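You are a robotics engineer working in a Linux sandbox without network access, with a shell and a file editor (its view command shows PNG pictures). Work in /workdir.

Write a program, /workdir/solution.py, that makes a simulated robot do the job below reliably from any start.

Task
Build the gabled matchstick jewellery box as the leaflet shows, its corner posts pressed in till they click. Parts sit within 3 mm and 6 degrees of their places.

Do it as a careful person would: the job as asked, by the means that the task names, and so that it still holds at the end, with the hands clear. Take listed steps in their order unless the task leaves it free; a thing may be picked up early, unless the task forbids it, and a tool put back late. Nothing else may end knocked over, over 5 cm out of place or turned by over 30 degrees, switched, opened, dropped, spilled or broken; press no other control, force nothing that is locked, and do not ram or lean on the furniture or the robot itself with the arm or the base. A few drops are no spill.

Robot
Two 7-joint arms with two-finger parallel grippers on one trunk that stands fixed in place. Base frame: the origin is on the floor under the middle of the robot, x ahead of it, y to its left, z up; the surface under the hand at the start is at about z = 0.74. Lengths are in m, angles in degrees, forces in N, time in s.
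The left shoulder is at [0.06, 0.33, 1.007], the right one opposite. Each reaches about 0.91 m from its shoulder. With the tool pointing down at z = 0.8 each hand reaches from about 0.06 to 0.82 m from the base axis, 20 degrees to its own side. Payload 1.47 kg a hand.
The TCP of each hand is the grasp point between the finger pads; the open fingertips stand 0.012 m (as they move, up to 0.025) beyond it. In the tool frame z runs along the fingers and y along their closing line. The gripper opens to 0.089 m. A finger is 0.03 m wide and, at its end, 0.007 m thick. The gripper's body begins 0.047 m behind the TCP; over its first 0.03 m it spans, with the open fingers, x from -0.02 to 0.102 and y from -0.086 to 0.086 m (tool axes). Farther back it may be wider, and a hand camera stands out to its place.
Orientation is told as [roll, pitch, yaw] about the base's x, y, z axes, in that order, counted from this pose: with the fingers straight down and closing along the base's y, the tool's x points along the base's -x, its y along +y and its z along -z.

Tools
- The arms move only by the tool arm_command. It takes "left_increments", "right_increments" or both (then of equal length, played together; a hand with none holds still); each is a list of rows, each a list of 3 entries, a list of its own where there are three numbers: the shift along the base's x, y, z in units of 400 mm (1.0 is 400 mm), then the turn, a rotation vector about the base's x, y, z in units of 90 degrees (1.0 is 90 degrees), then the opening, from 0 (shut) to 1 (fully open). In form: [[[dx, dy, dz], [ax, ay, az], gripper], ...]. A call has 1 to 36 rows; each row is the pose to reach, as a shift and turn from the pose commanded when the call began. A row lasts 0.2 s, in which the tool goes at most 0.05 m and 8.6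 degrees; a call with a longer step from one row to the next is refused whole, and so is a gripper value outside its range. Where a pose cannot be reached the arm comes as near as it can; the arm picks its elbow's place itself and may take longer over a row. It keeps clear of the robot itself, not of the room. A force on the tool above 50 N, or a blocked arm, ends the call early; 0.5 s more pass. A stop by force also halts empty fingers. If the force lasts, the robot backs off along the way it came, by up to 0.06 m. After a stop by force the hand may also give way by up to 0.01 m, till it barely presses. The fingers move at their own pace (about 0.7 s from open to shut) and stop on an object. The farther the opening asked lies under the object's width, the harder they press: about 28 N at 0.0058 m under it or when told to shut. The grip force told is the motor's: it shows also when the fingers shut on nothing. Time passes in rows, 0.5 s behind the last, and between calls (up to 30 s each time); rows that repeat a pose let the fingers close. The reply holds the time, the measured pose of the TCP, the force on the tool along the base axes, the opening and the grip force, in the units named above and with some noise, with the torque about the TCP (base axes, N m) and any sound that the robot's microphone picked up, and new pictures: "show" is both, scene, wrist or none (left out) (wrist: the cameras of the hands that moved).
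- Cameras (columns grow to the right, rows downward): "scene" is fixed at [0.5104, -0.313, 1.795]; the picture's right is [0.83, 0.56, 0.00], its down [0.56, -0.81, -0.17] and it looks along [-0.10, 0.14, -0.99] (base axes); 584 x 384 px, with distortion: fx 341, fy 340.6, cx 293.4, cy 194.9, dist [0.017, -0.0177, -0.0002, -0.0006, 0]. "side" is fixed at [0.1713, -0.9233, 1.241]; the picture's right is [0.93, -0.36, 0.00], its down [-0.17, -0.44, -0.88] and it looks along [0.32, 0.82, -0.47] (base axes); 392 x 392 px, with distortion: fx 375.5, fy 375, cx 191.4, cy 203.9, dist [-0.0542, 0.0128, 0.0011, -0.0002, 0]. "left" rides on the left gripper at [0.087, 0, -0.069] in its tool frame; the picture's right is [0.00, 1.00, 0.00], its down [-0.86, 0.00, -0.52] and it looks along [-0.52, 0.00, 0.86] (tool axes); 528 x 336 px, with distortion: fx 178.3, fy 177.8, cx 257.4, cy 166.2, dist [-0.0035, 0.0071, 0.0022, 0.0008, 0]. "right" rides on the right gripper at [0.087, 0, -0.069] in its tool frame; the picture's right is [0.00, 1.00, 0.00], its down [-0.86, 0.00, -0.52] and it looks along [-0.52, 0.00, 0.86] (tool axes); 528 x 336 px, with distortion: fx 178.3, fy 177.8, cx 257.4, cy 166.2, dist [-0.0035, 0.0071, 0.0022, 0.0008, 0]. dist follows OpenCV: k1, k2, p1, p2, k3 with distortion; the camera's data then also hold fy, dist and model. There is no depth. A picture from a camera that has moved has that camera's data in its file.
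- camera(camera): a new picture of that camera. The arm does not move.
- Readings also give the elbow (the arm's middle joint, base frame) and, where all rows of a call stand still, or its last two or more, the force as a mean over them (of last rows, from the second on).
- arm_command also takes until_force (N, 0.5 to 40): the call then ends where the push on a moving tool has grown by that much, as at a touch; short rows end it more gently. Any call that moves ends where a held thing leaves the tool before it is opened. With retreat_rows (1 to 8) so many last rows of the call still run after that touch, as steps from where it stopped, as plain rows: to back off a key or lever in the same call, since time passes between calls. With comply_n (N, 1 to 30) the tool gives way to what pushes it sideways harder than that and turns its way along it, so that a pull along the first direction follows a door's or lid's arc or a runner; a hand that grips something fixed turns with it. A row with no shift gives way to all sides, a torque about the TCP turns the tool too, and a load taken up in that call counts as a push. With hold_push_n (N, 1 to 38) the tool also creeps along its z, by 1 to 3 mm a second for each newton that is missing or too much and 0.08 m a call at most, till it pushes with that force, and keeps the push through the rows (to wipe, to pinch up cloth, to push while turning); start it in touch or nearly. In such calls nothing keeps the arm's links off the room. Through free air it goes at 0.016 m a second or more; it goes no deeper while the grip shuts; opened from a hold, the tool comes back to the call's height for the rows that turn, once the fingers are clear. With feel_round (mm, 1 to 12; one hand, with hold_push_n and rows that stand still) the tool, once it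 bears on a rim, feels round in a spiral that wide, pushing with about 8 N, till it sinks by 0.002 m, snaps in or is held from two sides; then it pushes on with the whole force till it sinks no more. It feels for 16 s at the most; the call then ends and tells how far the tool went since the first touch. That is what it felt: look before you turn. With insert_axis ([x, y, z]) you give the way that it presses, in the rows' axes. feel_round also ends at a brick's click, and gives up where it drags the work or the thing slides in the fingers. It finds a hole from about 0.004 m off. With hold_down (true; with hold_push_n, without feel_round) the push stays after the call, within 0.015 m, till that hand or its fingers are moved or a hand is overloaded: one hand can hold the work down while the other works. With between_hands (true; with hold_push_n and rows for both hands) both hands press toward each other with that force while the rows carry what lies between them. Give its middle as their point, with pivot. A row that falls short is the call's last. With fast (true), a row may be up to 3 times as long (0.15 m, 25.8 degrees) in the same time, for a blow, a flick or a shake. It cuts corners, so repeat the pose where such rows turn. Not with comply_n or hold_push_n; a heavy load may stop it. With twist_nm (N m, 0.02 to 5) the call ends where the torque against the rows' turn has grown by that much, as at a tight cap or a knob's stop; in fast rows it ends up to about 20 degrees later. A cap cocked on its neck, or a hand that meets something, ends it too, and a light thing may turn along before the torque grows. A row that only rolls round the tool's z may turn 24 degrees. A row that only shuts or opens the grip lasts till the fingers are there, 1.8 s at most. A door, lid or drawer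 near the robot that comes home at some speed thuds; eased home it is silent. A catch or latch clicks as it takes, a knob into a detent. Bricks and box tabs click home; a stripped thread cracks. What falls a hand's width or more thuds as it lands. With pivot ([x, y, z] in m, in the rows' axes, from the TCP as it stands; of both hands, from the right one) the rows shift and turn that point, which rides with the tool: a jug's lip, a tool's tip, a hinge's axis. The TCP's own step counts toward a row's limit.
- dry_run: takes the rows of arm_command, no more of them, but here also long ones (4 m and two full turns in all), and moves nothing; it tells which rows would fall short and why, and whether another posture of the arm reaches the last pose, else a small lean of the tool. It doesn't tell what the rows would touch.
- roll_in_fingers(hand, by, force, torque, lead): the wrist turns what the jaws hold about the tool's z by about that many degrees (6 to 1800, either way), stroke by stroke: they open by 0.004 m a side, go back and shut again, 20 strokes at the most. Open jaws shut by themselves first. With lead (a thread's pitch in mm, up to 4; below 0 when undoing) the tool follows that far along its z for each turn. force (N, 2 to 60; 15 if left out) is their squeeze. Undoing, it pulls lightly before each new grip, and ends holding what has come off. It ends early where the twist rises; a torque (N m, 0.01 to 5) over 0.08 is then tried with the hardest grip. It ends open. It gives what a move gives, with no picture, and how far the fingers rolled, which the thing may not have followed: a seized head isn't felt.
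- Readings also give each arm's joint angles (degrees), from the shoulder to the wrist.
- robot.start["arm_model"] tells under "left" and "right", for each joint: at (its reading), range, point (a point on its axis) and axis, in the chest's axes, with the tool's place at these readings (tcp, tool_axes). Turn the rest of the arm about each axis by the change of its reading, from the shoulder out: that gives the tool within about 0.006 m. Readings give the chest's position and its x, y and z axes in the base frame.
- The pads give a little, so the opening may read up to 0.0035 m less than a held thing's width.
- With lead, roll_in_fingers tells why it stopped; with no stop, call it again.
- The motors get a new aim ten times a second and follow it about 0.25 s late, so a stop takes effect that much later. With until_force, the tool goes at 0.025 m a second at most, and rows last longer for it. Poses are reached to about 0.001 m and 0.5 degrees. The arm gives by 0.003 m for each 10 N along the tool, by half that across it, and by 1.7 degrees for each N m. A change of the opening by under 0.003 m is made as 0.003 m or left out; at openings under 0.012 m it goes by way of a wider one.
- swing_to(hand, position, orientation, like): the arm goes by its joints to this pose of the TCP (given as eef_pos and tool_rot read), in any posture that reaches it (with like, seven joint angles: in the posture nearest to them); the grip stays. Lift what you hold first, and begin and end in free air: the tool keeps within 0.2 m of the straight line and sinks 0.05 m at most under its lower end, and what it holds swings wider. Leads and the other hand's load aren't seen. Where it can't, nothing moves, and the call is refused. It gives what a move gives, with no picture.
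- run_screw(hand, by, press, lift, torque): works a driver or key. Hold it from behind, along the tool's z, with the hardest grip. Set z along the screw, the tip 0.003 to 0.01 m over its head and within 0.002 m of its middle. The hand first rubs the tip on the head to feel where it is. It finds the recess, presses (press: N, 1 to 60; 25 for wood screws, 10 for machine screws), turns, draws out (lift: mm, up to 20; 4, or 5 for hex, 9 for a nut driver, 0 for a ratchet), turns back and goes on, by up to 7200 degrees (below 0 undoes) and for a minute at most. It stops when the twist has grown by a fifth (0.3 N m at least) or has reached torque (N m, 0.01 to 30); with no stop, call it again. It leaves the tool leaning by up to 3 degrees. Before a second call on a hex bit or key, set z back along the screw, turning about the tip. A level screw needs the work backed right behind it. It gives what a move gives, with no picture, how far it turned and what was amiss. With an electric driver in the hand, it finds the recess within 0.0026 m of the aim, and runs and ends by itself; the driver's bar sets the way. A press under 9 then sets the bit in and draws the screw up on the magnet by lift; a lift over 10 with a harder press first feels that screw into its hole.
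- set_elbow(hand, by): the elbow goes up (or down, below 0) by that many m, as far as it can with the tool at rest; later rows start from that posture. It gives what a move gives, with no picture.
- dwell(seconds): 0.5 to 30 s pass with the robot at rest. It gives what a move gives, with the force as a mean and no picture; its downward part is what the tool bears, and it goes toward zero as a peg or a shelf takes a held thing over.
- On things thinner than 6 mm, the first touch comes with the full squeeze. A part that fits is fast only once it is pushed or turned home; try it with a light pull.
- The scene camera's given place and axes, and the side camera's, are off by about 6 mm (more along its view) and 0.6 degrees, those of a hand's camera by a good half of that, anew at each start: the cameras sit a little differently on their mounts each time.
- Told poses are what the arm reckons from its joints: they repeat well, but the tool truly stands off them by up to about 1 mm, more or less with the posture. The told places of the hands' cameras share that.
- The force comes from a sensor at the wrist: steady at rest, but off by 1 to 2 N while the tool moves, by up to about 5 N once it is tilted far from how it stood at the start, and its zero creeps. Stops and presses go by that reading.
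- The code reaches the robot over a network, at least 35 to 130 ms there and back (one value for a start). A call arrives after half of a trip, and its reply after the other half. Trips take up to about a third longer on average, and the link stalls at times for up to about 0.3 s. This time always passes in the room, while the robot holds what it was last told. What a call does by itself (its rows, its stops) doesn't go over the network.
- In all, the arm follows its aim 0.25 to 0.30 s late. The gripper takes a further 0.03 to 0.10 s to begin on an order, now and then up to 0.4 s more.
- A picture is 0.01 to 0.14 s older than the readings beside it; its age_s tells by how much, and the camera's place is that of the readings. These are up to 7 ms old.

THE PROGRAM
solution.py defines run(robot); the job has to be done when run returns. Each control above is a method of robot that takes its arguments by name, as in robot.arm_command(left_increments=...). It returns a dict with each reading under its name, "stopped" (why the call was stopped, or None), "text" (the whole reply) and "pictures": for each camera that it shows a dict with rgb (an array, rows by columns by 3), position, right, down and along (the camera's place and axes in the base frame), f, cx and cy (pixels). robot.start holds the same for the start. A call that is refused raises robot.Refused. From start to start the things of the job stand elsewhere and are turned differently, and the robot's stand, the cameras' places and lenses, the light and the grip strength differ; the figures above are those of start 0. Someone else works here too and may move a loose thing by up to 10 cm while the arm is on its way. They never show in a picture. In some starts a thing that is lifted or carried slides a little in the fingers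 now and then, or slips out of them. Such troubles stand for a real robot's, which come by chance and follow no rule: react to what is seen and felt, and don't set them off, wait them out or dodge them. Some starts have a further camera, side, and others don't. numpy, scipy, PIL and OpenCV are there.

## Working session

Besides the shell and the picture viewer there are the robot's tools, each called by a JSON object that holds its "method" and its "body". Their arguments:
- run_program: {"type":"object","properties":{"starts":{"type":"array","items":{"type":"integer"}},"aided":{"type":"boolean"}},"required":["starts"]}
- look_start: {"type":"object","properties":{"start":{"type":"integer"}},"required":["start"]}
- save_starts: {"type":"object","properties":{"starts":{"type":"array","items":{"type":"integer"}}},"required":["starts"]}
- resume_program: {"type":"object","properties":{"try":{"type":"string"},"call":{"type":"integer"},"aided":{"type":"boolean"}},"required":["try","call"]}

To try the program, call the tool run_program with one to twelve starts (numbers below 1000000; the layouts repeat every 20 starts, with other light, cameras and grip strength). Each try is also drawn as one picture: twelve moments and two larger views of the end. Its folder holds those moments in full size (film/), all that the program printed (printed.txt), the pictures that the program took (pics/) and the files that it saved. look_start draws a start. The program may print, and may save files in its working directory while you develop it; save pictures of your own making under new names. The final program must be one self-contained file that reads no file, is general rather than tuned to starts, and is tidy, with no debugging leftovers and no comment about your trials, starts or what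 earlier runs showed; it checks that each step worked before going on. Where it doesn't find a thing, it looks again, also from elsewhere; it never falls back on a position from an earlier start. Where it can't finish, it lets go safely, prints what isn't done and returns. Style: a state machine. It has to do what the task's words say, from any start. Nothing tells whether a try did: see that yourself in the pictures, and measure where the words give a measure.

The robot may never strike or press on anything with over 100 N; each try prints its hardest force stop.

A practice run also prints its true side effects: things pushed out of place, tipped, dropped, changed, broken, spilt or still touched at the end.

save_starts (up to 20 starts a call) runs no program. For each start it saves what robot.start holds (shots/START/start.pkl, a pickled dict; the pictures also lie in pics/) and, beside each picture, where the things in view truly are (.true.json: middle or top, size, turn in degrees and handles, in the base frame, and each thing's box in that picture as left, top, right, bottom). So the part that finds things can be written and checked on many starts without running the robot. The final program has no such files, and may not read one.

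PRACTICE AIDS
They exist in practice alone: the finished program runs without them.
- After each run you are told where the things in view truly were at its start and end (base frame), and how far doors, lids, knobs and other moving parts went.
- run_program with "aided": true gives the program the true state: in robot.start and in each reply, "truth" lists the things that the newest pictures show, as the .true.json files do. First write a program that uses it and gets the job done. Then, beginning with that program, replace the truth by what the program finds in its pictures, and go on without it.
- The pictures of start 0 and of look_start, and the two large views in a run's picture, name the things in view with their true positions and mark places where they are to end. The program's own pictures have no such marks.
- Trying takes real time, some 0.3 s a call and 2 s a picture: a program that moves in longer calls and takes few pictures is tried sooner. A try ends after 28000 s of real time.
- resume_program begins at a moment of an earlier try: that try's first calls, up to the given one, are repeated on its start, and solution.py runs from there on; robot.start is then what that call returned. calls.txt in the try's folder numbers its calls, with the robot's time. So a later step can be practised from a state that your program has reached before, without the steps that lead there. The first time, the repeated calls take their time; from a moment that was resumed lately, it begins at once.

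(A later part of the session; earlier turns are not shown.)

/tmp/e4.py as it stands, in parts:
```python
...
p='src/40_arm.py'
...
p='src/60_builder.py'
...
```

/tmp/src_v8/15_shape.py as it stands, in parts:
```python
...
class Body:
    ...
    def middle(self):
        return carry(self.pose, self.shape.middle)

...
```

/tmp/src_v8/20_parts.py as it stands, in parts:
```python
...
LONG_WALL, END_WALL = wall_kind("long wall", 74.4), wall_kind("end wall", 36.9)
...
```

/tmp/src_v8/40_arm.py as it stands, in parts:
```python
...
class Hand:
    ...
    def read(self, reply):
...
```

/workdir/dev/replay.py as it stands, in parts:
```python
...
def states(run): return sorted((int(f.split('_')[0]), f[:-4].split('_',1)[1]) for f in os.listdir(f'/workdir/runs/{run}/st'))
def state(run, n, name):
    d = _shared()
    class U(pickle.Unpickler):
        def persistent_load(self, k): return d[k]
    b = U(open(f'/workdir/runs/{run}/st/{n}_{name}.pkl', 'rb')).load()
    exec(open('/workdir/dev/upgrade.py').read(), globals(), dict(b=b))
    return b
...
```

{"method": "run_program", "body": {"starts": [120,121,124,126,127,131,135,139], "aided": true}}

```text
start 120: the program ran to its end; ended at 1785 s after 1197 calls; force stops 0; side effects: none; picture: runs/031_start120/film.png
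truly, at the start (base frame, m): ring cushion middle [0.393, -0.268, 0.763], turned 94.0 degrees; earring dish middle [0.375, -0.364, 0.763], turned -22.0 degrees; earring dish middle [0.34, -0.436, 0.763], turned 144.0 degrees; long wall middle [0.627, 0.145, 0.788], turned -90.0 degrees; long wall middle [0.58, 0.145, 0.788], turned -90.0 degrees; end wall middle [0.533, 0.2, 0.788], turned -90.0 degrees; end wall middle [0.533, 0.09, 0.788], turned -90.0 degrees; lid board middle [0.412, -0.125, 0.769], turned -90.0 degrees; gable end middle [0.432, 0.15, 0.778], turned -90.0 degrees; gable end middle [0.484, 0.15, 0.778], turned 90.0 degrees; roof panel middle [0.487, -0.35, 0.762], turned -90.0 degrees; roof panel middle [0.599, -0.35, 0.762], turned 90.0 degrees; ridge middle [0.562, -0.493, 0.769], turned 0.0 degrees; finial middle [0.327, -0.501, 0.752], turned -144.0 degrees; finial middle [0.416, -0.445, 0.762], turned -168.0 degrees; corner post middle [0.373, 0.245, 0.794], turned -90.0 degrees
truly, at the end (base frame, m): ring cushion middle [0.568, -0.126, 0.769], turned 90.0 degrees; earring dish middle [0.569, -0.172, 0.769], turned 90.0 degrees; earring dish middle [0.569, -0.078, 0.769], turned -90.0 degrees; long wall middle [0.526, -0.125, 0.804], turned 90.0 degrees; long wall middle [0.611, -0.125, 0.804], turned -90.0 degrees; end wall middle [0.568, -0.045, 0.804], turned 180.0 degrees; end wall middle [0.569, -0.205, 0.804], turned -180.0 degrees; lid board middle [0.568, -0.125, 0.857], turned -90.0 degrees; gable end middle [0.568, -0.051, 0.874], turned -180.0 degrees; gable end middle [0.568, -0.199, 0.874], turned 0.0 degrees; roof panel middle [0.531, -0.124, 0.877], turned -90.0 degrees; roof panel middle [0.606, -0.126, 0.877],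 turned 90.0 degrees; ridge middle [0.568, -0.125, 0.905], turned 90.0 degrees; finial middle [0.568, -0.066, 0.923], turned -160.0 degrees; finial middle [0.568, -0.183, 0.923], turned 37.0 degrees; corner post middle [0.526, -0.045, 0.8], turned -90.0 degrees
Hitch: the post has left the fingers.
Hitch: the cushion has left the fingers.
Hitch: the finial has left the fingers.
Hitch: the finial has left the fingers.
END #1197 3142s hitches 4 left 0

start 121: the program ran to its end; ended at 2262 s after 1458 calls; force stops 0; side effects: none; picture: runs/031_start121/film.png
truly, at the start (base frame, m): ring cushion middle [0.491, -0.068, 0.763], turned -80.0 degrees; earring dish middle [0.505, -0.145, 0.763], turned -108.0 degrees; earring dish middle [0.482, -0.227, 0.763], turned -90.0 degrees; long wall middle [0.727, 0.345, 0.788], turned -90.0 degrees; long wall middle [0.68, 0.345, 0.788], turned -90.0 degrees; end wall middle [0.633, 0.4, 0.788], turned -90.0 degrees; end wall middle [0.633, 0.29, 0.788], turned -90.0 degrees; lid board middle [0.512, 0.075, 0.769], turned -90.0 degrees; gable end middle [0.532, 0.35, 0.778], turned -90.0 degrees; gable end middle [0.584, 0.35, 0.778], turned 90.0 degrees; roof panel middle [0.587, -0.15, 0.762], turned -90.0 degrees; roof panel middle [0.699, -0.15, 0.762], turned 90.0 degrees; ridge middle [0.715, -0.296, 0.769], turned 37.0 degrees; finial middle [0.583, -0.365, 0.747], turned -177.0 degrees; finial middle [0.475, -0.292, 0.762], turned -83.0 degrees; corner post middle [0.473, 0.445, 0.794], turned -90.0 degrees
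truly, at the end (base frame, m): ring cushion middle [0.669, 0.075, 0.769], turned 90.0 degrees; earring dish middle [0.669, 0.027, 0.769], turned -90.0 degrees; earring dish middle [0.669, 0.122, 0.769], turned -90.0 degrees; long wall middle [0.711, 0.075, 0.804], turned 90.0 degrees; long wall middle [0.626, 0.075, 0.804], turned 90.0 degrees; end wall middle [0.669, 0.155, 0.804], turned -180.0 degrees; lid board middle [0.669, 0.076, 0.857], turned -90.0 degrees; gable end middle [0.669, 0.15, 0.874], turned -180.0 degrees; gable end middle [0.67, 0.002, 0.874], turned 0.0 degrees; roof panel middle [0.632, 0.076, 0.877], turned -90.0 degrees; roof panel middle [0.707, 0.077, 0.877], turned 90.0 degrees; ridge middle [0.67, 0.077, 0.905], turned 90.0 degrees; finial middle [0.669, 0.019, 0.923], turned 80.0 degrees; finial middle [0.669, 0.135, 0.923], turned -128.0 degrees; corner post middle [0.711, 0.155, 0.8], turned -179.0 degrees; corner post middle [0.627, -0.005, 0.8], turned -90.0 degrees
Hitch: the dish has left the fingers.
Hitch: the cushion has left the fingers.
Hitch: the lid has left the fingers.
END #1458 4572s hitches 3 left 0

start 124: the program ran to its end; ended at 1688 s after 1058 calls; force stops 0; side effects: none; picture: runs/031_start124/film.png
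truly, at the start (base frame, m): ring cushion middle [0.382, -0.083, 0.763], turned -90.0 degrees; earring dish middle [0.383, -0.349, 0.758], turned -89.0 degrees; earring dish middle [0.378, -0.252, 0.763], turned 2.0 degrees; long wall middle [0.627, 0.345, 0.788], turned -90.0 degrees; long wall middle [0.58, 0.345, 0.788], turned -90.0 degrees; end wall middle [0.533, 0.4, 0.788], turned -90.0 degrees; end wall middle [0.533, 0.29, 0.788], turned -90.0 degrees; lid board middle [0.384, 0.099, 0.769], turned 88.0 degrees; gable end middle [0.432, 0.35, 0.778], turned -90.0 degrees; gable end middle [0.484, 0.35, 0.778], turned 90.0 degrees; roof panel middle [0.483, -0.14, 0.762], turned 83.0 degrees; roof panel middle [0.599, -0.15, 0.762], turned 90.0 degrees; ridge middle [0.59, -0.275, 0.769], turned 20.0 degrees; finial middle [0.309, -0.283, 0.747], turned 82.0 degrees; finial middle [0.436, -0.333, 0.762], turned 136.0 degrees; corner post middle [0.373, 0.445, 0.794], turned -90.0 degrees
truly, at the end (base frame, m): ring cushion middle [0.569, 0.075, 0.769], turned 90.0 degrees; earring dish middle [0.569, 0.122, 0.769], turned 90.0 degrees; earring dish middle [0.569, 0.028, 0.769], turned 89.0 degrees; long wall middle [0.611, 0.074, 0.804], turned -90.0 degrees; long wall middle [0.484, 0.008, 0.835], turned 175.0 degrees; end wall middle [0.533, 0.4, 0.788], turned -90.0 degrees; end wall middle [0.527, 0.037, 0.805], turned -90.0 degrees; lid board middle [0.384, 0.099, 0.769], turned 88.0 degrees; gable end middle [0.432, 0.35, 0.778], turned -90.0 degrees; gable end middle [0.484, 0.35, 0.778], turned 90.0 degrees; roof panel middle [0.483, -0.14, 0.762], turned 83.0 degrees; roof panel middle [0.599, -0.15, 0.762], turned 90.0 degrees; ridge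 middle [0.59, -0.275, 0.769], turned 20.0 degrees; finial middle [0.309, -0.283, 0.747], turned 82.0 degrees; finial middle [0.436, -0.333, 0.762], turned 136.0 degrees; corner post middle [0.612, 0.155, 0.8], turned -180.0 degrees
 can't multiply sequence by non-int of type 'numpy.bool'.
Hitch: can't multiply sequence by non-int of type 'numpy.bool'.
Hitch: can't multiply sequence by non-int of type 'numpy.bool'.
Hitch: the left hand did not get where it was sent.
Hitch: the left hand did not get where it was sent.
Hitch: the left hand did not get where it was sent.
Hitch: the left hand did not get where it was sent.
Hitch: the left hand did not get where it was sent.
Hitch: the left hand did not get where it was sent.
Hitch: the left hand did not get where it was sent.
Hitch: the left hand did not get where it was sent.
Hitch: the left hand did not get where it was sent.
Hitch: the left hand did not get where it was sent.
Hitch: the left hand did not get where it was sent.
Hitch: the left hand did not get where it was sent.
Hitch: the left hand did not get where it was sent.
Hitch: the left hand did not get where it was sent.
Hitch: the left hand did not get where it was sent.
Hitch: the left hand did not get where it was sent.
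Hitch: the left hand did not get where it was sent.
Hitch: the left hand did not get where it was sent.
Hitch: the left hand did not get where it was sent.
Hitch: the left hand did not get where it was sent.
Hitch: the left hand did not get where it was sent.
Hitch: the left hand did not get where it was sent.
Hitch: the left hand did not get where it was sent.
Hitch: the left hand did not get where it was sent.
Hitch: the left hand did not get where it was sent.
Hitch: the left hand did not get where it was sent.
Hitch: the left hand did not get where it was sent.
Hitch: the left hand did not get where it was sent.
Hitch: the left hand did not get where it was sent.
Hitch: the left hand did not get where it was sent.
Hitch: the left hand did not get where it was sent.
Hitch: the left hand did not get where it was sent.
Hitch: the left hand did not get where it was sent.
Hitch: the left hand did not get where it was sent.
Hitch: the left hand did not get where it was sent.
Hitch: the left hand did not get where it was sent.
Hitch: the left hand did not get where it was sent.
Hitch: the left hand did not get where it was sent.
Hitch: the left hand did not get where it was sent.
Hitch: the left hand did not get where it was sent.
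Hitch: the left hand did not get where it was sent.
Hitch: the left hand did not get where it was sent.
Not done: end wall, end wall, lid, gable, gable, roof panel, roof panel, ridge, finial, finial
END #1058 3094s hitches 60 left 10

start 126: the program ran to its end; ended at 2120 s after 1284 calls; force stops 0; side effects: none; picture: runs/031_start126/film.png
truly, at the start (base frame, m): ring cushion middle [0.314, -0.244, 0.763], turned -88.0 degrees; earring dish middle [0.274, -0.309, 0.758], turned 1.0 degrees; earring dish middle [0.304, -0.392, 0.763], turned -121.0 degrees; long wall middle [0.577, 0.195, 0.788], turned -90.0 degrees; long wall middle [0.53, 0.195, 0.788], turned -90.0 degrees; end wall middle [0.483, 0.25, 0.788], turned -90.0 degrees; end wall middle [0.483, 0.14, 0.788], turned -90.0 degrees; lid board middle [0.362, -0.075, 0.769], turned -90.0 degrees; gable end middle [0.382, 0.2, 0.778], turned -90.0 degrees; gable end middle [0.434, 0.2, 0.778], turned 90.0 degrees; roof panel middle [0.437, -0.3, 0.762], turned -90.0 degrees; roof panel middle [0.561, -0.309, 0.762], turned 107.0 degrees; ridge middle [0.512, -0.443, 0.769], turned 0.0 degrees; finial middle [0.373, -0.411, 0.762], turned -14.0 degrees; finial middle [0.325, -0.308, 0.762], turned 42.0 degrees; corner post middle [0.323, 0.295, 0.794], turned -90.0 degrees
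truly, at the end (base frame, m): ring cushion middle [0.52, -0.075, 0.769], turned 90.0 degrees; earring dish middle [0.52, -0.121, 0.769], turned 90.0 degrees; earring dish middle [0.519, -0.027, 0.769], turned 90.0 degrees; long wall middle [0.562, -0.074, 0.804], turned -90.0 degrees; long wall middle [0.477, -0.074, 0.804], turned -90.0 degrees; end wall middle [0.519, 0.005, 0.804], turned -180.0 degrees; end wall middle [0.52, -0.154, 0.804], turned 180.0 degrees; lid board middle [0.519, -0.074, 0.857], turned -90.0 degrees; gable end middle [0.519, 0.0, 0.874], turned 180.0 degrees; gable end middle [0.519, -0.149, 0.874], turned 0.0 degrees; roof panel middle [0.481, -0.075, 0.877], turned -90.0 degrees; roof panel middle [0.556, -0.074, 0.877], turned 90.0 degrees; ridge middle [0.519, -0.075, 0.905], turned 90.0 degrees; finial middle [0.519, -0.017, 0.923], turned 29.0 degrees; finial middle [0.519, -0.133, 0.923], turned 112.0 degrees; corner post middle [0.477, 0.005, 0.8], turned -90.0 degrees
Hitch: the cushion has left the fingers.
Hitch: the end wall has left the fingers.
Hitch: the lid has left the fingers.
Hitch: the finial has left the fingers.
Hitch: the fingers did not close on the finial.
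END #1284 3777s hitches 5 left 0

start 127: the program ran to its end; ended at 7538 s after 3374 calls; force stops 0; side effects: none; picture: runs/031_start127/film.png
truly, at the start (base frame, m): ring cushion middle [0.382, -0.183, 0.763], turned -90.0 degrees; earring dish middle [0.49, -0.381, 0.763], turned -84.0 degrees; earring dish middle [0.382, -0.327, 0.763], turned -90.0 degrees; long wall middle [0.627, 0.245, 0.788], turned -90.0 degrees; long wall middle [0.58, 0.245, 0.788], turned -90.0 degrees; end wall middle [0.533, 0.3, 0.788], turned -90.0 degrees; end wall middle [0.533, 0.19, 0.788], turned -90.0 degrees; lid board middle [0.412, -0.025, 0.769], turned -90.0 degrees; gable end middle [0.432, 0.25, 0.778], turned -90.0 degrees; gable end middle [0.484, 0.25, 0.778], turned 90.0 degrees; roof panel middle [0.53, -0.25, 0.762], turned -90.0 degrees; roof panel middle [0.64, -0.259, 0.762], turned 89.0 degrees; ridge middle [0.635, -0.405, 0.769], turned -141.0 degrees; finial middle [0.425, -0.404, 0.762], turned 127.0 degrees; finial middle [0.513, -0.463, 0.747], turned 175.0 degrees; corner post middle [0.373, 0.345, 0.794], turned -90.0 degrees
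truly, at the end (base frame, m): ring cushion middle [0.57, -0.025, 0.769], turned 90.0 degrees; earring dish middle [0.57, -0.072, 0.769], turned -90.0 degrees; earring dish middle [0.569, 0.022, 0.769], turned -90.0 degrees; long wall middle [0.612, -0.025, 0.804], turned -90.0 degrees; long wall middle [0.527, -0.026, 0.805], turned 90.0 degrees; end wall middle [0.569, 0.055, 0.804], turned -180.0 degrees; end wall middle [0.57, -0.106, 0.804], turned 0.0 degrees; lid board middle [0.569, -0.026, 0.857], turned 90.0 degrees; gable end middle [0.57, 0.049, 0.874], turned 179.0 degrees; gable end middle [0.569, -0.153, 0.762], turned -9.0 degrees; roof panel middle [0.533, -0.024, 0.878], turned -90.0 degrees; roof panel middle [0.677, -0.04, 0.748], turned 93.0 degrees; ridge middle [0.567, -0.03, 0.902], turned -90.0 degrees; finial middle [0.665, -0.093, 0.747], turned 24.0 degrees; finial middle [0.569, -0.088, 0.919], turned -169.0 degrees; corner post middle [0.527, -0.105, 0.8], turned -90.0 degrees
Hitch: the cushion has left the fingers.
Hitch: the long wall has left the fingers.
Hitch: the long wall has left the fingers.
Hitch: the fingers met something beside the long wall.
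Hitch: the end wall has left the fingers.
Hitch: the end wall has left the fingers.
Hitch: the roof panel has left the fingers.
solution.py:1085: RuntimeWarning: divide by zero encountered in divide
  dx, dy = dx - dz * x / z, dy - dz * y / z
solution.py:1086: RuntimeWarning: divide by zero encountered in divide
  rows, columns = [np.clip(view.f * side / z + np.float32(centre + 0.5), 0, size - 1).astype(int)
solution.py:1093: RuntimeWarning: invalid value encountered in divide
  return total / np.sqrt(weight * count * len(self.views))
Hitch: the finial has left the fingers.
Hitch: the finial has left the fingers.
Hitch: the fingers met something beside the finial.
Hitch: the fingers met something beside the finial.
Hitch: the fingers met something beside the finial.
Hitch: the fingers met something beside the finial.
The ridge has left its place.
The ridge has left its place.
Hitch: the fingers did not close on the finial.
Hitch: the fingers did not close on the finial.
The gable has left its place.
solution.py:1090: RuntimeWarning: invalid value encountered in multiply
  seen = visible[(sights @ SIGHTS.T).argmax(1), :count] * np.hypot(dx, dy) * (z < depths[rows, columns] + 2)
The gable has left its place.
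Hitch: the fingers did not close on the gable.
Hitch: the fingers met something beside the gable.
Hitch: the fingers met something beside the gable.
Hitch: the fingers met something beside the gable.
Hitch: the fingers met something beside the gable.
Hitch: the fingers met something beside the gable.
The gable has left its place.
Hitch: the fingers met something beside the gable.
Hitch: the fingers met something beside the gable.
Hitch: the fingers met something beside the gable.
The gable has left its place.
Hitch: the fingers met something beside the gable.
Hitch: the fingers met something beside the gable.
Hitch: the fingers met something beside the gable.
Not done: gable, roof panel, roof panel, ridge, finial, finial
END #3373 15948s hitches 27 left 6

start 131: the program ran to its end; ended at 2789 s after 1607 calls; force stops 0; side effects: none; picture: runs/031_start131/film.png
truly, at the start (base frame, m): ring cushion middle [0.377, -0.258, 0.76], turned -90.0 degrees; earring dish middle [0.451, -0.314, 0.763], turned -45.0 degrees; earring dish middle [0.39, -0.397, 0.763], turned 150.0 degrees; long wall middle [0.677, 0.195, 0.788], turned -90.0 degrees; long wall middle [0.63, 0.195, 0.788], turned -90.0 degrees; end wall middle [0.583, 0.25, 0.788], turned -90.0 degrees; end wall middle [0.583, 0.14, 0.788], turned -90.0 degrees; lid board middle [0.464, -0.017, 0.769], turned -88.0 degrees; gable end middle [0.482, 0.2, 0.778], turned -90.0 degrees; gable end middle [0.534, 0.2, 0.778], turned 90.0 degrees; roof panel middle [0.537, -0.3, 0.762], turned -90.0 degrees; roof panel middle [0.649, -0.3, 0.762], turned 90.0 degrees; ridge middle [0.612, -0.443, 0.769], turned 0.0 degrees; finial middle [0.422, -0.513, 0.747], turned 8.0 degrees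; finial middle [0.504, -0.432, 0.762], turned 125.0 degrees; corner post middle [0.423, 0.295, 0.794], turned -90.0 degrees
truly, at the end (base frame, m): ring cushion middle [0.619, -0.075, 0.769], turned -91.0 degrees; earring dish middle [0.619, -0.028, 0.769], turned -90.0 degrees; earring dish middle [0.619, -0.121, 0.769], turned 90.0 degrees; long wall middle [0.576, -0.075, 0.804], turned 90.0 degrees; long wall middle [0.661, -0.075, 0.804], turned -90.0 degrees; end wall middle [0.619, 0.005, 0.804], turned 180.0 degrees; end wall middle [0.619, -0.154, 0.804], turned 180.0 degrees; lid board middle [0.619, -0.075, 0.857], turned -90.0 degrees; gable end middle [0.618, -0.149, 0.874], turned -1.0 degrees; gable end middle [0.619, -0.001, 0.874], turned -180.0 degrees; roof panel middle [0.581, -0.076, 0.877], turned -90.0 degrees; roof panel middle [0.656, -0.076, 0.877], turned 90.0 degrees; ridge middle [0.618, -0.074, 0.905], turned 90.0 degrees; finial middle [0.618, -0.132, 0.923], turned 157.0 degrees; finial middle [0.618, -0.016, 0.923], turned 165.0 degrees; corner post middle [0.662, 0.005, 0.8], turned -90.0 degrees
Hitch: the post has left the fingers.
Hitch: the left hand did not get where it was sent.
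Hitch: the dish has left the fingers.
Hitch: the long wall has left the fingers.
Hitch: the lid has left the fingers.
Hitch: the gable has left the fingers.
END #1605 4960s hitches 6 left 0

start 135: the program ran to its end; ended at 1595 s after 1014 calls; force stops 0; side effects: house gable0 on the floor; picture: runs/031_start135/film.png
truly, at the start (base frame, m): ring cushion middle [0.438, -0.477, 0.763], turned -102.0 degrees; earring dish middle [0.482, -0.307, 0.763], turned -90.0 degrees; earring dish middle [0.538, -0.437, 0.763], turned -113.0 degrees; long wall middle [0.727, 0.195, 0.788], turned -90.0 degrees; long wall middle [0.68, 0.195, 0.788], turned -90.0 degrees; end wall middle [0.633, 0.25, 0.788], turned -90.0 degrees; end wall middle [0.633, 0.14, 0.788], turned -90.0 degrees; lid board middle [0.512, -0.075, 0.769], turned -90.0 degrees; gable end middle [0.532, 0.2, 0.778], turned -90.0 degrees; gable end middle [0.584, 0.2, 0.778], turned 90.0 degrees; roof panel middle [0.589, -0.285, 0.762], turned 76.0 degrees; roof panel middle [0.717, -0.326, 0.762], turned 108.0 degrees; ridge middle [0.662, -0.443, 0.769], turned 0.0 degrees; finial middle [0.416, -0.25, 0.747], turned -23.0 degrees; finial middle [0.442, -0.419, 0.762], turned 0.0 degrees; corner post middle [0.473, 0.295, 0.794], turned -90.0 degrees
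truly, at the end (base frame, m): ring cushion middle [0.669, -0.075, 0.769], turned -89.0 degrees; earring dish middle [0.668, -0.028, 0.769], turned -90.0 degrees; earring dish middle [0.668, -0.122, 0.769], turned -90.0 degrees; long wall middle [0.711, -0.075, 0.804], turned -90.0 degrees; long wall middle [0.626, -0.075, 0.804], turned 90.0 degrees; end wall middle [0.669, 0.005, 0.804], turned -180.0 degrees; end wall middle [0.669, -0.154, 0.804], turned -180.0 degrees; lid board middle [0.671, -0.077, 0.859], turned -88.0 degrees; gable end middle [0.81, -0.191, 0.005], turned -137.0 degrees; gable end middle [0.584, 0.2, 0.778], turned 90.0 degrees; roof panel middle [0.589, -0.285, 0.762], turned 76.0 degrees; roof panel middle [0.717, -0.326, 0.762], turned 108.0 degrees; ridge middle [0.662, -0.443, 0.769], turned 0.0 degrees; finial middle [0.416, -0.25, 0.747], turned -23.0 degrees; finial middle [0.442, -0.419, 0.763], turned 0.0 degrees; corner post middle [0.626, 0.005, 0.8], turned -90.0 degrees
n-int of type 'numpy.bool'.
Hitch: can't multiply sequence by non-int of type 'numpy.bool'.
Hitch: can't multiply sequence by non-int of type 'numpy.bool'.
Hitch: can't multiply sequence by non-int of type 'numpy.bool'.
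Hitch: can't multiply sequence by non-int of type 'numpy.bool'.
Hitch: can't multiply sequence by non-int of type 'numpy.bool'.
Hitch: can't multiply sequence by non-int of type 'numpy.bool'.
Hitch: can't multiply sequence by non-int of type 'numpy.bool'.
Hitch: can't multiply sequence by non-int of type 'numpy.bool'.
Hitch: can't multiply sequence by non-int of type 'numpy.bool'.
Hitch: can't multiply sequence by non-int of type 'numpy.bool'.
Hitch: can't multiply sequence by non-int of type 'numpy.bool'.
Hitch: can't multiply sequence by non-int of type 'numpy.bool'.
Hitch: can't multiply sequence by non-int of type 'numpy.bool'.
Hitch: can't multiply sequence by non-int of type 'numpy.bool'.
Hitch: can't multiply sequence by non-int of type 'numpy.bool'.
Hitch: can't multiply sequence by non-int of type 'numpy.bool'.
Hitch: can't multiply sequence by non-int of type 'numpy.bool'.
Hitch: can't multiply sequence by non-int of type 'numpy.bool'.
Hitch: can't multiply sequence by non-int of type 'numpy.bool'.
Hitch: can't multiply sequence by non-int of type 'numpy.bool'.
Hitch: can't multiply sequence by non-int of type 'numpy.bool'.
Hitch: can't multiply sequence by non-int of type 'numpy.bool'.
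Hitch: can't multiply sequence by non-int of type 'numpy.bool'.
Hitch: can't multiply sequence by non-int of type 'numpy.bool'.
Hitch: the left hand did not get where it was sent.
Hitch: the left hand did not get where it was sent.
Hitch: the left hand did not get where it was sent.
Hitch: the left hand did not get where it was sent.
Hitch: the left hand did not get where it was sent.
Hitch: the left hand did not get where it was sent.
Hitch: the left hand did not get where it was sent.
Hitch: the left hand did not get where it was sent.
Hitch: the left hand did not get where it was sent.
Hitch: the left hand did not get where it was sent.
Hitch: the left hand did not get where it was sent.
Hitch: the left hand did not get where it was sent.
Hitch: the left hand did not get where it was sent.
Hitch: the left hand did not get where it was sent.
Hitch: the left hand did not get where it was sent.
Hitch: the left hand did not get where it was sent.
Not done: gable, gable, roof panel, roof panel, ridge, finial, finial
END #1011 2856s hitches 60 left 7

start 139: the program ran to its end; ended at 3405 s after 1638 calls; force stops 0; side effects: none; picture: runs/031_start139/film.png
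truly, at the start (base frame, m): ring cushion middle [0.394, -0.119, 0.763], turned -145.0 degrees; earring dish middle [0.398, -0.21, 0.763], turned 119.0 degrees; earring dish middle [0.413, -0.38, 0.763], turned 91.0 degrees; long wall middle [0.677, 0.295, 0.788], turned -90.0 degrees; long wall middle [0.63, 0.295, 0.788], turned -90.0 degrees; end wall middle [0.583, 0.35, 0.788], turned -90.0 degrees; end wall middle [0.583, 0.24, 0.788], turned -90.0 degrees; lid board middle [0.462, 0.025, 0.769], turned -90.0 degrees; gable end middle [0.482, 0.3, 0.778], turned -90.0 degrees; gable end middle [0.534, 0.3, 0.778], turned 90.0 degrees; roof panel middle [0.551, -0.211, 0.762], turned -9.0 degrees; roof panel middle [0.732, -0.265, 0.76], turned -176.0 degrees; ridge middle [0.612, -0.343, 0.769], turned 0.0 degrees; finial middle [0.561, -0.3, 0.762], turned 119.0 degrees; finial middle [0.516, -0.43, 0.747], turned -101.0 degrees; corner post middle [0.423, 0.395, 0.794], turned -90.0 degrees
truly, at the end (base frame, m): ring cushion middle [0.619, 0.025, 0.769], turned -90.0 degrees; earring dish middle [0.619, -0.022, 0.769], turned 90.0 degrees; earring dish middle [0.618, 0.072, 0.769], turned -90.0 degrees; long wall middle [0.661, 0.025, 0.804], turned -90.0 degrees; long wall middle [0.576, 0.025, 0.804], turned -90.0 degrees; end wall middle [0.619, -0.055, 0.804], turned -180.0 degrees; end wall middle [0.619, 0.105, 0.804], turned -180.0 degrees; lid board middle [0.618, 0.025, 0.857], turned -90.0 degrees; gable end middle [0.618, 0.099, 0.874], turned 180.0 degrees; gable end middle [0.618, -0.049, 0.874], turned 0.0 degrees; roof panel middle [0.581, 0.025, 0.877], turned -90.0 degrees; roof panel middle [0.655, 0.026, 0.877], turned 90.0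 degrees; ridge middle [0.726, -0.027, 0.747], turned 89.0 degrees; finial middle [0.561, -0.3, 0.762], turned 119.0 degrees; finial middle [0.516, -0.43, 0.747], turned -101.0 degrees; corner post middle [0.661, 0.105, 0.8], turned 180.0 degrees
Hitch: the post has left the fingers.
Hitch: the dish has left the fingers.
Hitch: the long wall has left the fingers.
Hitch: the ridge has left the fingers.
Hitch: the fingers met something beside the ridge.
solution.py:1085: RuntimeWarning: divide by zero encountered in divide
  dx, dy = dx - dz * x / z, dy - dz * y / z
solution.py:1086: RuntimeWarning: divide by zero encountered in divide
  rows, columns = [np.clip(view.f * side / z + np.float32(centre + 0.5), 0, size - 1).astype(int)
solution.py:1090: RuntimeWarning: invalid value encountered in multiply
  seen = visible[(sights @ SIGHTS.T).argmax(1), :count] * np.hypot(dx, dy) * (z < depths[rows, columns] + 2)
Not done: ridge, finial, finial
END #1638 6015s hitches 5 left 3
```

```bash
cd /workdir; for s in 124 135; do echo == $s; grep -n "CRASH" -A12 runs/031_start$s/log.txt | head -16; done; cat dev/lg.sh
```

```text
== 124
350:    CRASH Traceback (most recent call last):
351-  File "solution.py", line 2986, in g
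352-    try: return f(self)
353-                ~^^^^^^
354-  File "solution.py", line 2854, in lay_aside
355-    for frame in [job.source.pose] * job.source.flat + frames + [job.source.pose]:
356-                 ~~~~~~~~~~~~~~~~~~^~~~~~~~~~~~~~~~~
357-TypeError: can't multiply sequence by non-int of type 'numpy.bool'
358-
359-#880 2768s recover 
360-#883 2773s lay_aside 
361:    CRASH Traceback (most recent call last):
362-  File "solution.py", line 2986, in g
363-    try: return f(self)
364-                ~^^^^^^
365-  File "solution.py", line 2854, in lay_aside
== 135
329:    CRASH Traceback (most recent call last):
330-  File "solution.py", line 2986, in g
331-    try: return f(self)
332-                ~^^^^^^
333-  File "solution.py", line 2854, in lay_aside
334-    for frame in [job.source.pose] * job.source.flat + frames + [job.source.pose]:
335-                 ~~~~~~~~~~~~~~~~~~^~~~~~~~~~~~~~~~~
336-TypeError: can't multiply sequence by non-int of type 'numpy.bool'
337-
338-#837 2509s recover 
339-#840 2514s lay_aside 
340:    CRASH Traceback (most recent call last):
341-  File "solution.py", line 2986, in g
342-    try: return f(self)
343-                ~^^^^^^
344-  File "solution.py", line 2854, in lay_aside
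#!/bin/bash
# lg.sh RUN fromcall [lines]: the log in brief
awk -v n=$2 '/^#/{c=substr($1,2)+0} c>=n' /workdir/runs/$1/log.txt | grep -v "insert\|carrier\|measure\|align\|width\|stops so far: .*'\]$\|rss\| choose $\|press\|release\| carry $\| grasp $\| recover $\| verify $" | sed -e 's/np.float64//g' -e 's/shift \[[^]]*\]//' -e 's/  */ /g' | cut -c1-${W:-170} | head -${3:-30}
```

```bash
cd /workdir; for s in 124 135; do echo == $s; grep -n "INJECT\|HITCH\|approach" runs/031_start$s/log.txt | cut -c1-170 | tail -n +8 | uniq -f 1 | head -24; done
```

```text
== 124
135:#388 1117s approach dish left cost 2.9 lean 0/0 w 34 open 50/50 at [ 378. -252.  763.] to [570.  29. 757.]
155:#433 1224s approach cushion left cost 4.3 lean 0/0 w 50 open 66/66 at [382. -83. 762.] to [570.  75. 757.]
160:    INJECT drop of cushion at [537.  32. 889.] moving [ 8. 10.  2.]
162:    HITCH the cushion has left the fingers
166:#469 1334s approach cushion left cost 1.7 lean 15/90 w 44 open 60/62 at [489.  55. 773.] to [570.  75. 757.] RELAY
187:    HITCH the cushion does not sit in its place
196:#576 1750s approach cushion left cost 5.6 lean 24/0 w 50 open 66/66 at [550.  76. 777.] to [570.  76. 757.]
216:#622 1922s approach long wall left cost 0.1 lean 0/0 w 5 open 21/21 at [627. 346. 788.] to [612.  75. 767.]
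238:#675 2089s approach long wall left cost 0.3 lean 10/10 w 5 open 21/21 at [533. 328. 788.] to [527.  76. 767.]
259:#717 2227s approach end wall left cost 0.2 lean 0/0 w 5 open 21/21 at [580. 384. 788.] to [569.  -4. 767.]
347:    HITCH the end wall did not go in
503:      #922 arm_command  ['left hand out of reach, approached as far as the arm can: row 1 (row 1: the arm is stretched; short by 0.006 m and 0.0 degrees)']
504:    HITCH the left hand did not get where it was sent
506:      #925 arm_command  ['left hand out of reach, approached as far as the arm can: row 1 (row 1: the arm is stretched; short by 0.005 m and 0.0 degrees)']
507:    HITCH the left hand did not get where it was sent
509:      #928 arm_command  ['left hand out of reach, approached as far as the arm can: row 2 (row 2: the arm is stretched; short by 0.007 m and 0.0 degrees)']
510:    HITCH the left hand did not get where it was sent
512:      #931 arm_command  ['left hand out of reach, approached as far as the arm can: row 1 (row 1: the arm is stretched; short by 0.005 m and 0.0 degrees)']
513:    HITCH the left hand did not get where it was sent
515:      #934 arm_command  ['left hand out of reach, approached as far as the arm can: row 1 (row 1: the arm is stretched; short by 0.004 m and 0.0 degrees)']
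516:    HITCH the left hand did not get where it was sent
518:      #937 arm_command  ['left hand out of reach, approached as far as the arm can: row 1 (row 1: the arm is stretched; short by 0.005 m and 0.0 degrees)']
519:    HITCH the left hand did not get where it was sent
521:      #940 arm_command  ['left hand out of reach, approached as far as the arm can: row 1 (row 1: the arm is stretched; short by 0.004 m and 0.0 degrees)']
== 135
122:    INJECT drop of dish at [ 666. -208.  880.] moving [ 3. 24.  6.]
124:    HITCH the dish has left the fingers
128:#328 1042s approach dish right cost 2.7 lean 6/0 w 34 open 50/50 at [ 666. -211.  765.] to [ 668. -122.  757.]
149:#372 1156s approach dish right cost 2.9 lean 0/0 w 34 open 50/50 at [ 481. -308.  763.] to [669. -29. 757.]
169:#431 1273s approach cushion right cost 4.4 lean 2/0 w 50 open 66/66 at [ 437. -478.  762.] to [669. -75. 757.]
174:    INJECT drop of cushion at [ 671. -129.  892.] moving [-0. 25.  3.]
175:    HITCH the cushion has left the fingers
179:#473 1363s approach cushion right cost 8.7 lean 6/10 w 50 open 66/66 at [ 669. -121.  792.] to [669. -75. 757.]
198:#516 1591s approach long wall left cost 3.1 lean 30/30 w 5 open 21/21 at [727. 195. 788.] to [711. -75. 767.]
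219:#571 1730s approach long wall left cost 0.8 lean 10/10 w 5 open 21/21 at [680. 195. 788.] to [626. -76. 767.]
247:#629 1931s approach end wall right cost 1.1 lean 20/20 w 5 open 21/21 at [633. 140. 788.] to [ 668. -156.  767.]
269:#678 2060s approach end wall left cost 0.5 lean 10/10 w 5 open 21/21 at [633. 250. 788.] to [669.   4. 767.]
290:#720 2175s approach lid right cost 0.6 lean 10/10 w 14 open 30/30 at [512. -75. 769.] to [669. -75. 842.]
308:#773 2306s approach gable right cost 0.6 lean 10/10 w 9 open 25/25 at [531. 200. 778.] to [668.  -1. 847.]
313:    INJECT drop of gable at [656.  27. 922.] moving [  5. -11.   5.]
314:    HITCH the gable has left the fingers
318:#811 2416s approach gable left cost 10.2 lean 38/50 w 53 open 69/71 at [627.  68. 761.] to [668.  -1. 847.] RELAY
326:    HITCH the other hand cannot get to the gable
757:      #954 arm_command  ['left hand out of reach, approached as far as the arm can: row 1 (row 1: the arm is stretched; short by 0.008 m and 0.0 degrees)']
758:    HITCH the left hand did not get where it was sent
760:      #957 arm_command  ['left hand out of reach, approached as far as the arm can: row 1 (row 1: the arm is stretched; short by 0.006 m and 0.0 degrees)']
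761:    HITCH the left hand did not get where it was sent
763:      #960 arm_command  ['left hand out of reach, approached as far as the arm can: row 1 (row 1: the arm is stretched; short by 0.006 m and 0.0 degrees)']
764:    HITCH the left hand did not get where it was sent
```

```bash
cd /workdir; W=220 bash dev/lg.sh 031_start124 0 12; echo ...; sed -n 157,168p runs/031_start124/log.txt | cut -c1-200; echo ...; sed -n 186,198p runs/031_start124/log.txt | cut -c1-200; sed -n 216,266p runs/031_start124/log.txt | grep -v "insert\|carrier" | cut -c1-200
```

```text
#0 0s survey 
#53 226s search 
#53 226s survey 
#101 335s approach post right cost 0.2 lean 0/0 w 18 open 34/34 at [373. 290. 794.] to [612. -4. 767.]
 pick post share 0.86 col 0.73 off [ 0.11 -0.22 0. ] [ 0. -0. 0.44] 001_pick.jpg
 #123 SWINGDEV left [ 37. 1. 0. 146. -130. 46. 115.] [ 21. 1. 16. 146. -131. 46. 115.]
 #145 arm_command ['heard: snap']
 verify post share 0.72 col 0.00 off [-0.08 0.58 0.14] [ 0.91 0.08 -1.36] 004_verify.jpg
#149 482s approach post left cost 0.4 lean 0/0 w 18 open 34/34 at [372. 446. 794.] to [612. 155. 767.]
 pick post share 0.80 col 0.47 off [ 0.07 -0.5 0. ] [ 0. -0. -0.52] true-seen [ 0.6 -0.7 0.2] tilt 0 005_pick.jpg
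 #199 arm_command ['heard: snap']
 verify post share 0.56 col 0.00 off [-0.07 -0.37 0.25] [ 1.04 -0.31 0.79] true-seen [-1.4 -0.4 0. ] tilt 0 008_verify.jpg
...
#443 1240s grasp 
    width 50.0 50.0
#446 1249s carry 
    INJECT drop of cushion at [537.  32. 889.] moving [ 8. 10.  2.]
      #450 arm_command  ['heard: thud']
    HITCH the cushion has left the fingers
#451 1257s recover 
#455 1262s inspect 
#469 1305s choose 
#469 1334s approach cushion left cost 1.7 lean 15/90 w 44 open 60/62 at [489.  55. 773.] to [570.  75. 757.] RELAY
    pick cushion share 0.55 col 0.39 off [-1.19  0.57 -0.05] [ 0.06  3.47 -2.06] shift [ 1.49 -0.21  0.36] true-seen [ 0.4 -0.1 -1.8] tilt 157 027_pick.jpg
#475 1369s grasp 
...
    verify cushion share 0.69 col 0.00 off [-1.01 -0.8   4.44] [ 1.54  6.54 -0.07] shift [0.49 0.5  0.05] true-seen [-0.7 -0.4  1.2] tilt 12 030_verify.jpg
    HITCH the cushion does not sit in its place
#528 1565s recover 
#531 1570s inspect 
#550 1656s choose 
#550 1660s drag 
#550 1660s shove 
    shove left cushion [569.44  76.05 771.73] [-15.   0.   0.] [ 0.  0. -1.]
#559 1705s inspect 
#576 1750s choose 
#576 1750s approach cushion left cost 5.6 lean 24/0 w 50 open 66/66 at [550.  76. 777.] to [570.  76. 757.]
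    pick cushion share 0.60 col 0.91 off [0.06 0.91 0.01] [-2.52  1.17  0.7 ] shift [ 0.08  1.31 -0.13] true-seen [-0.1 -1.6 -0. ] tilt 24 031_pick.jpg
#582 1779s grasp 
#622 1922s approach long wall left cost 0.1 lean 0/0 w 5 open 21/21 at [627. 346. 788.] to [612.  75. 767.]
    pick long wall share 0.78 col 0.96 off [0.05 0.56 0.  ] [-0.   -0.   -0.19] shift [ 0.65 -0.03  0.19] true-seen [-0.3 -1.8 -0.3] tilt 0 035_pick.jpg
#637 1961s grasp 
    width 5.3 5.0
#640 1972s carry 
#649 2009s align watchers 2
    slid [ 0.    0.   15.32  0.    0.    0.  ] 0.7227979274611399 False (np.float64(-88.99999999999997), np.float64(0.16859122401847576)) 218.85000000000002
    measure share 0.87 n 470 slide [-1.1 -0.   0.5 -0.4 -0.6 -0.4] off [ 0.29 -2.06 73.47] [-0.67 -0.38  0.48] true-seen [-0.4 -0.7  0.1] tilt 1 036_measure.jpg
    measure share 0.87 n 485 slide [-0.7 -0.   0.4 -0.4 -0.6 -0.2] off [-0.63 -0.34 77.75] [-0.2  -0.02 -0.25] true-seen [-0.5 -0.5 -0.2] tilt 1 037_measure.jpg
#669 2075s release 
#672 2083s verify 
    verify long wall share 0.88 col 0.00 off [ 0.1  -0.9  -0.95] [ 0.03 -0.06  0.06] shift [ 0.53  0.15 -0.49] true-seen [-1.2 -0.9  0.5] tilt 0 038_verify.jpg
#675 2087s choose 
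#675 2089s approach long wall left cost 0.3 lean 10/10 w 5 open 21/21 at [533. 328. 788.] to [527.  76. 767.]
    pick long wall share 0.57 col 0.49 off [-0.01  0.62  0.  ] [-0.   -0.   -0.44] shift [ 0.4  -0.17  0.38]  039_pick.jpg
#680 2105s grasp 
    width 5.3 5.0
#683 2114s carry 
#692 2138s align watchers 2
    measure share 0.32 n 161 slide [ 0.2  0.2  0.  -0.1  0.3  0.2] off [ 1.39  0.17 89.59] [-0.1  -0.41 -0.12]  040_measure.jpg
    measure share 0.35 n 174 slide [-0.1  0.4 -0.1 -0.2  0.3  0.3] off [ 0.33 -0.02 77.7 ] [-0.23  0.01 -0.26]  041_measure.jpg
#711 2200s release 
#714 2208s verify 
    verify long wall share 0.39 col 0.00 off [ 0.48 -0.24 -1.32] [-0.19 -0.53  0.18] shift [-0.17  0.3  -0.25]  042_verify.jpg
#717 2215s choose 
#717 2227s approach end wall left cost 0.2 lean 0/0 w 5 open 21/21 at [580. 384. 788.] to [569.  -4. 767.]
    pick end wall share 0.37 col 0.87 off [ 0.55 -0.15  0.  ] [0.   0.   1.09] shift [ 0.84 -0.05  0.25]  043_pick.jpg
#724 2253s grasp 
    width 5.3 5.0
#727 2265s carry 
#741 2294s align watchers 2
    measure share 0.28 n 68 slide [ 0.2  0.4 -0.7 -0.1  0.6  0.1] off [ 0.52 -0.13 91.12] [-0.35 -0.41  0.19]  044_measure.jpg
```

```bash
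cd /workdir; cat > /tmp/c4.py <<'E'
exec(open('/tmp/case.py').read())
run='031_start124'
print([s for s in states(run) if s[1] in('survey','inspect','search')])
for n,nm in [s for s in states(run) if s[1]=='choose'][:12]:
    b=state(run,n,nm); print(n,[(p.kind.name,p.middle.round().tolist()) for p in b.world.loose if p.kind in (LONG_WALL,END_WALL)], len(b.world.racks))
E
python /tmp/c4.py
```

```text
[(0, 'survey'), (53, 'search'), (53, 'survey'), (307, 'inspect'), (334, 'inspect'), (455, 'inspect'), (531, 'inspect'), (559, 'inspect')]
101 [('long wall', [627.0, 346.0, 788.0]), ('long wall', [533.0, 328.0, 788.0]), ('end wall', [580.0, 384.0, 788.0]), ('end wall', [580.0, 308.0, 788.0])] 10
149 [('long wall', [627.0, 346.0, 788.0]), ('long wall', [533.0, 328.0, 788.0]), ('end wall', [580.0, 384.0, 788.0]), ('end wall', [580.0, 308.0, 788.0])] 10
203 [('long wall', [627.0, 346.0, 788.0]), ('long wall', [533.0, 328.0, 788.0]), ('end wall', [580.0, 384.0, 788.0]), ('end wall', [580.0, 308.0, 788.0])] 10
254 [('long wall', [627.0, 346.0, 788.0]), ('long wall', [533.0, 328.0, 788.0]), ('end wall', [580.0, 384.0, 788.0]), ('end wall', [580.0, 308.0, 788.0])] 10
307 [('long wall', [627.0, 346.0, 788.0]), ('long wall', [533.0, 328.0, 788.0]), ('end wall', [580.0, 384.0, 788.0]), ('end wall', [580.0, 308.0, 788.0])] 10
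321 [('long wall', [627.0, 346.0, 788.0]), ('long wall', [533.0, 328.0, 788.0]), ('end wall', [580.0, 384.0, 788.0]), ('end wall', [580.0, 308.0, 788.0])] 10
345 [('long wall', [627.0, 346.0, 788.0]), ('long wall', [533.0, 328.0, 788.0]), ('end wall', [580.0, 384.0, 788.0]), ('end wall', [580.0, 308.0, 788.0])] 10
388 [('long wall', [627.0, 346.0, 788.0]), ('long wall', [533.0, 328.0, 788.0]), ('end wall', [580.0, 384.0, 788.0]), ('end wall', [580.0, 308.0, 788.0])] 10
433 [('long wall', [627.0, 346.0, 788.0]), ('long wall', [533.0, 328.0, 788.0]), ('end wall', [580.0, 384.0, 788.0]), ('end wall', [580.0, 308.0, 788.0])] 10
469 [('long wall', [627.0, 346.0, 788.0]), ('long wall', [533.0, 328.0, 788.0]), ('end wall', [580.0, 384.0, 788.0]), ('end wall', [580.0, 308.0, 788.0])] 10
550 [('long wall', [627.0, 346.0, 788.0]), ('long wall', [533.0, 328.0, 788.0]), ('end wall', [580.0, 384.0, 788.0]), ('end wall', [580.0, 308.0, 788.0])] 10
576 [('long wall', [627.0, 346.0, 788.0]), ('long wall', [533.0, 328.0, 788.0]), ('end wall', [580.0, 384.0, 788.0]), ('end wall', [580.0, 308.0, 788.0])] 10
```

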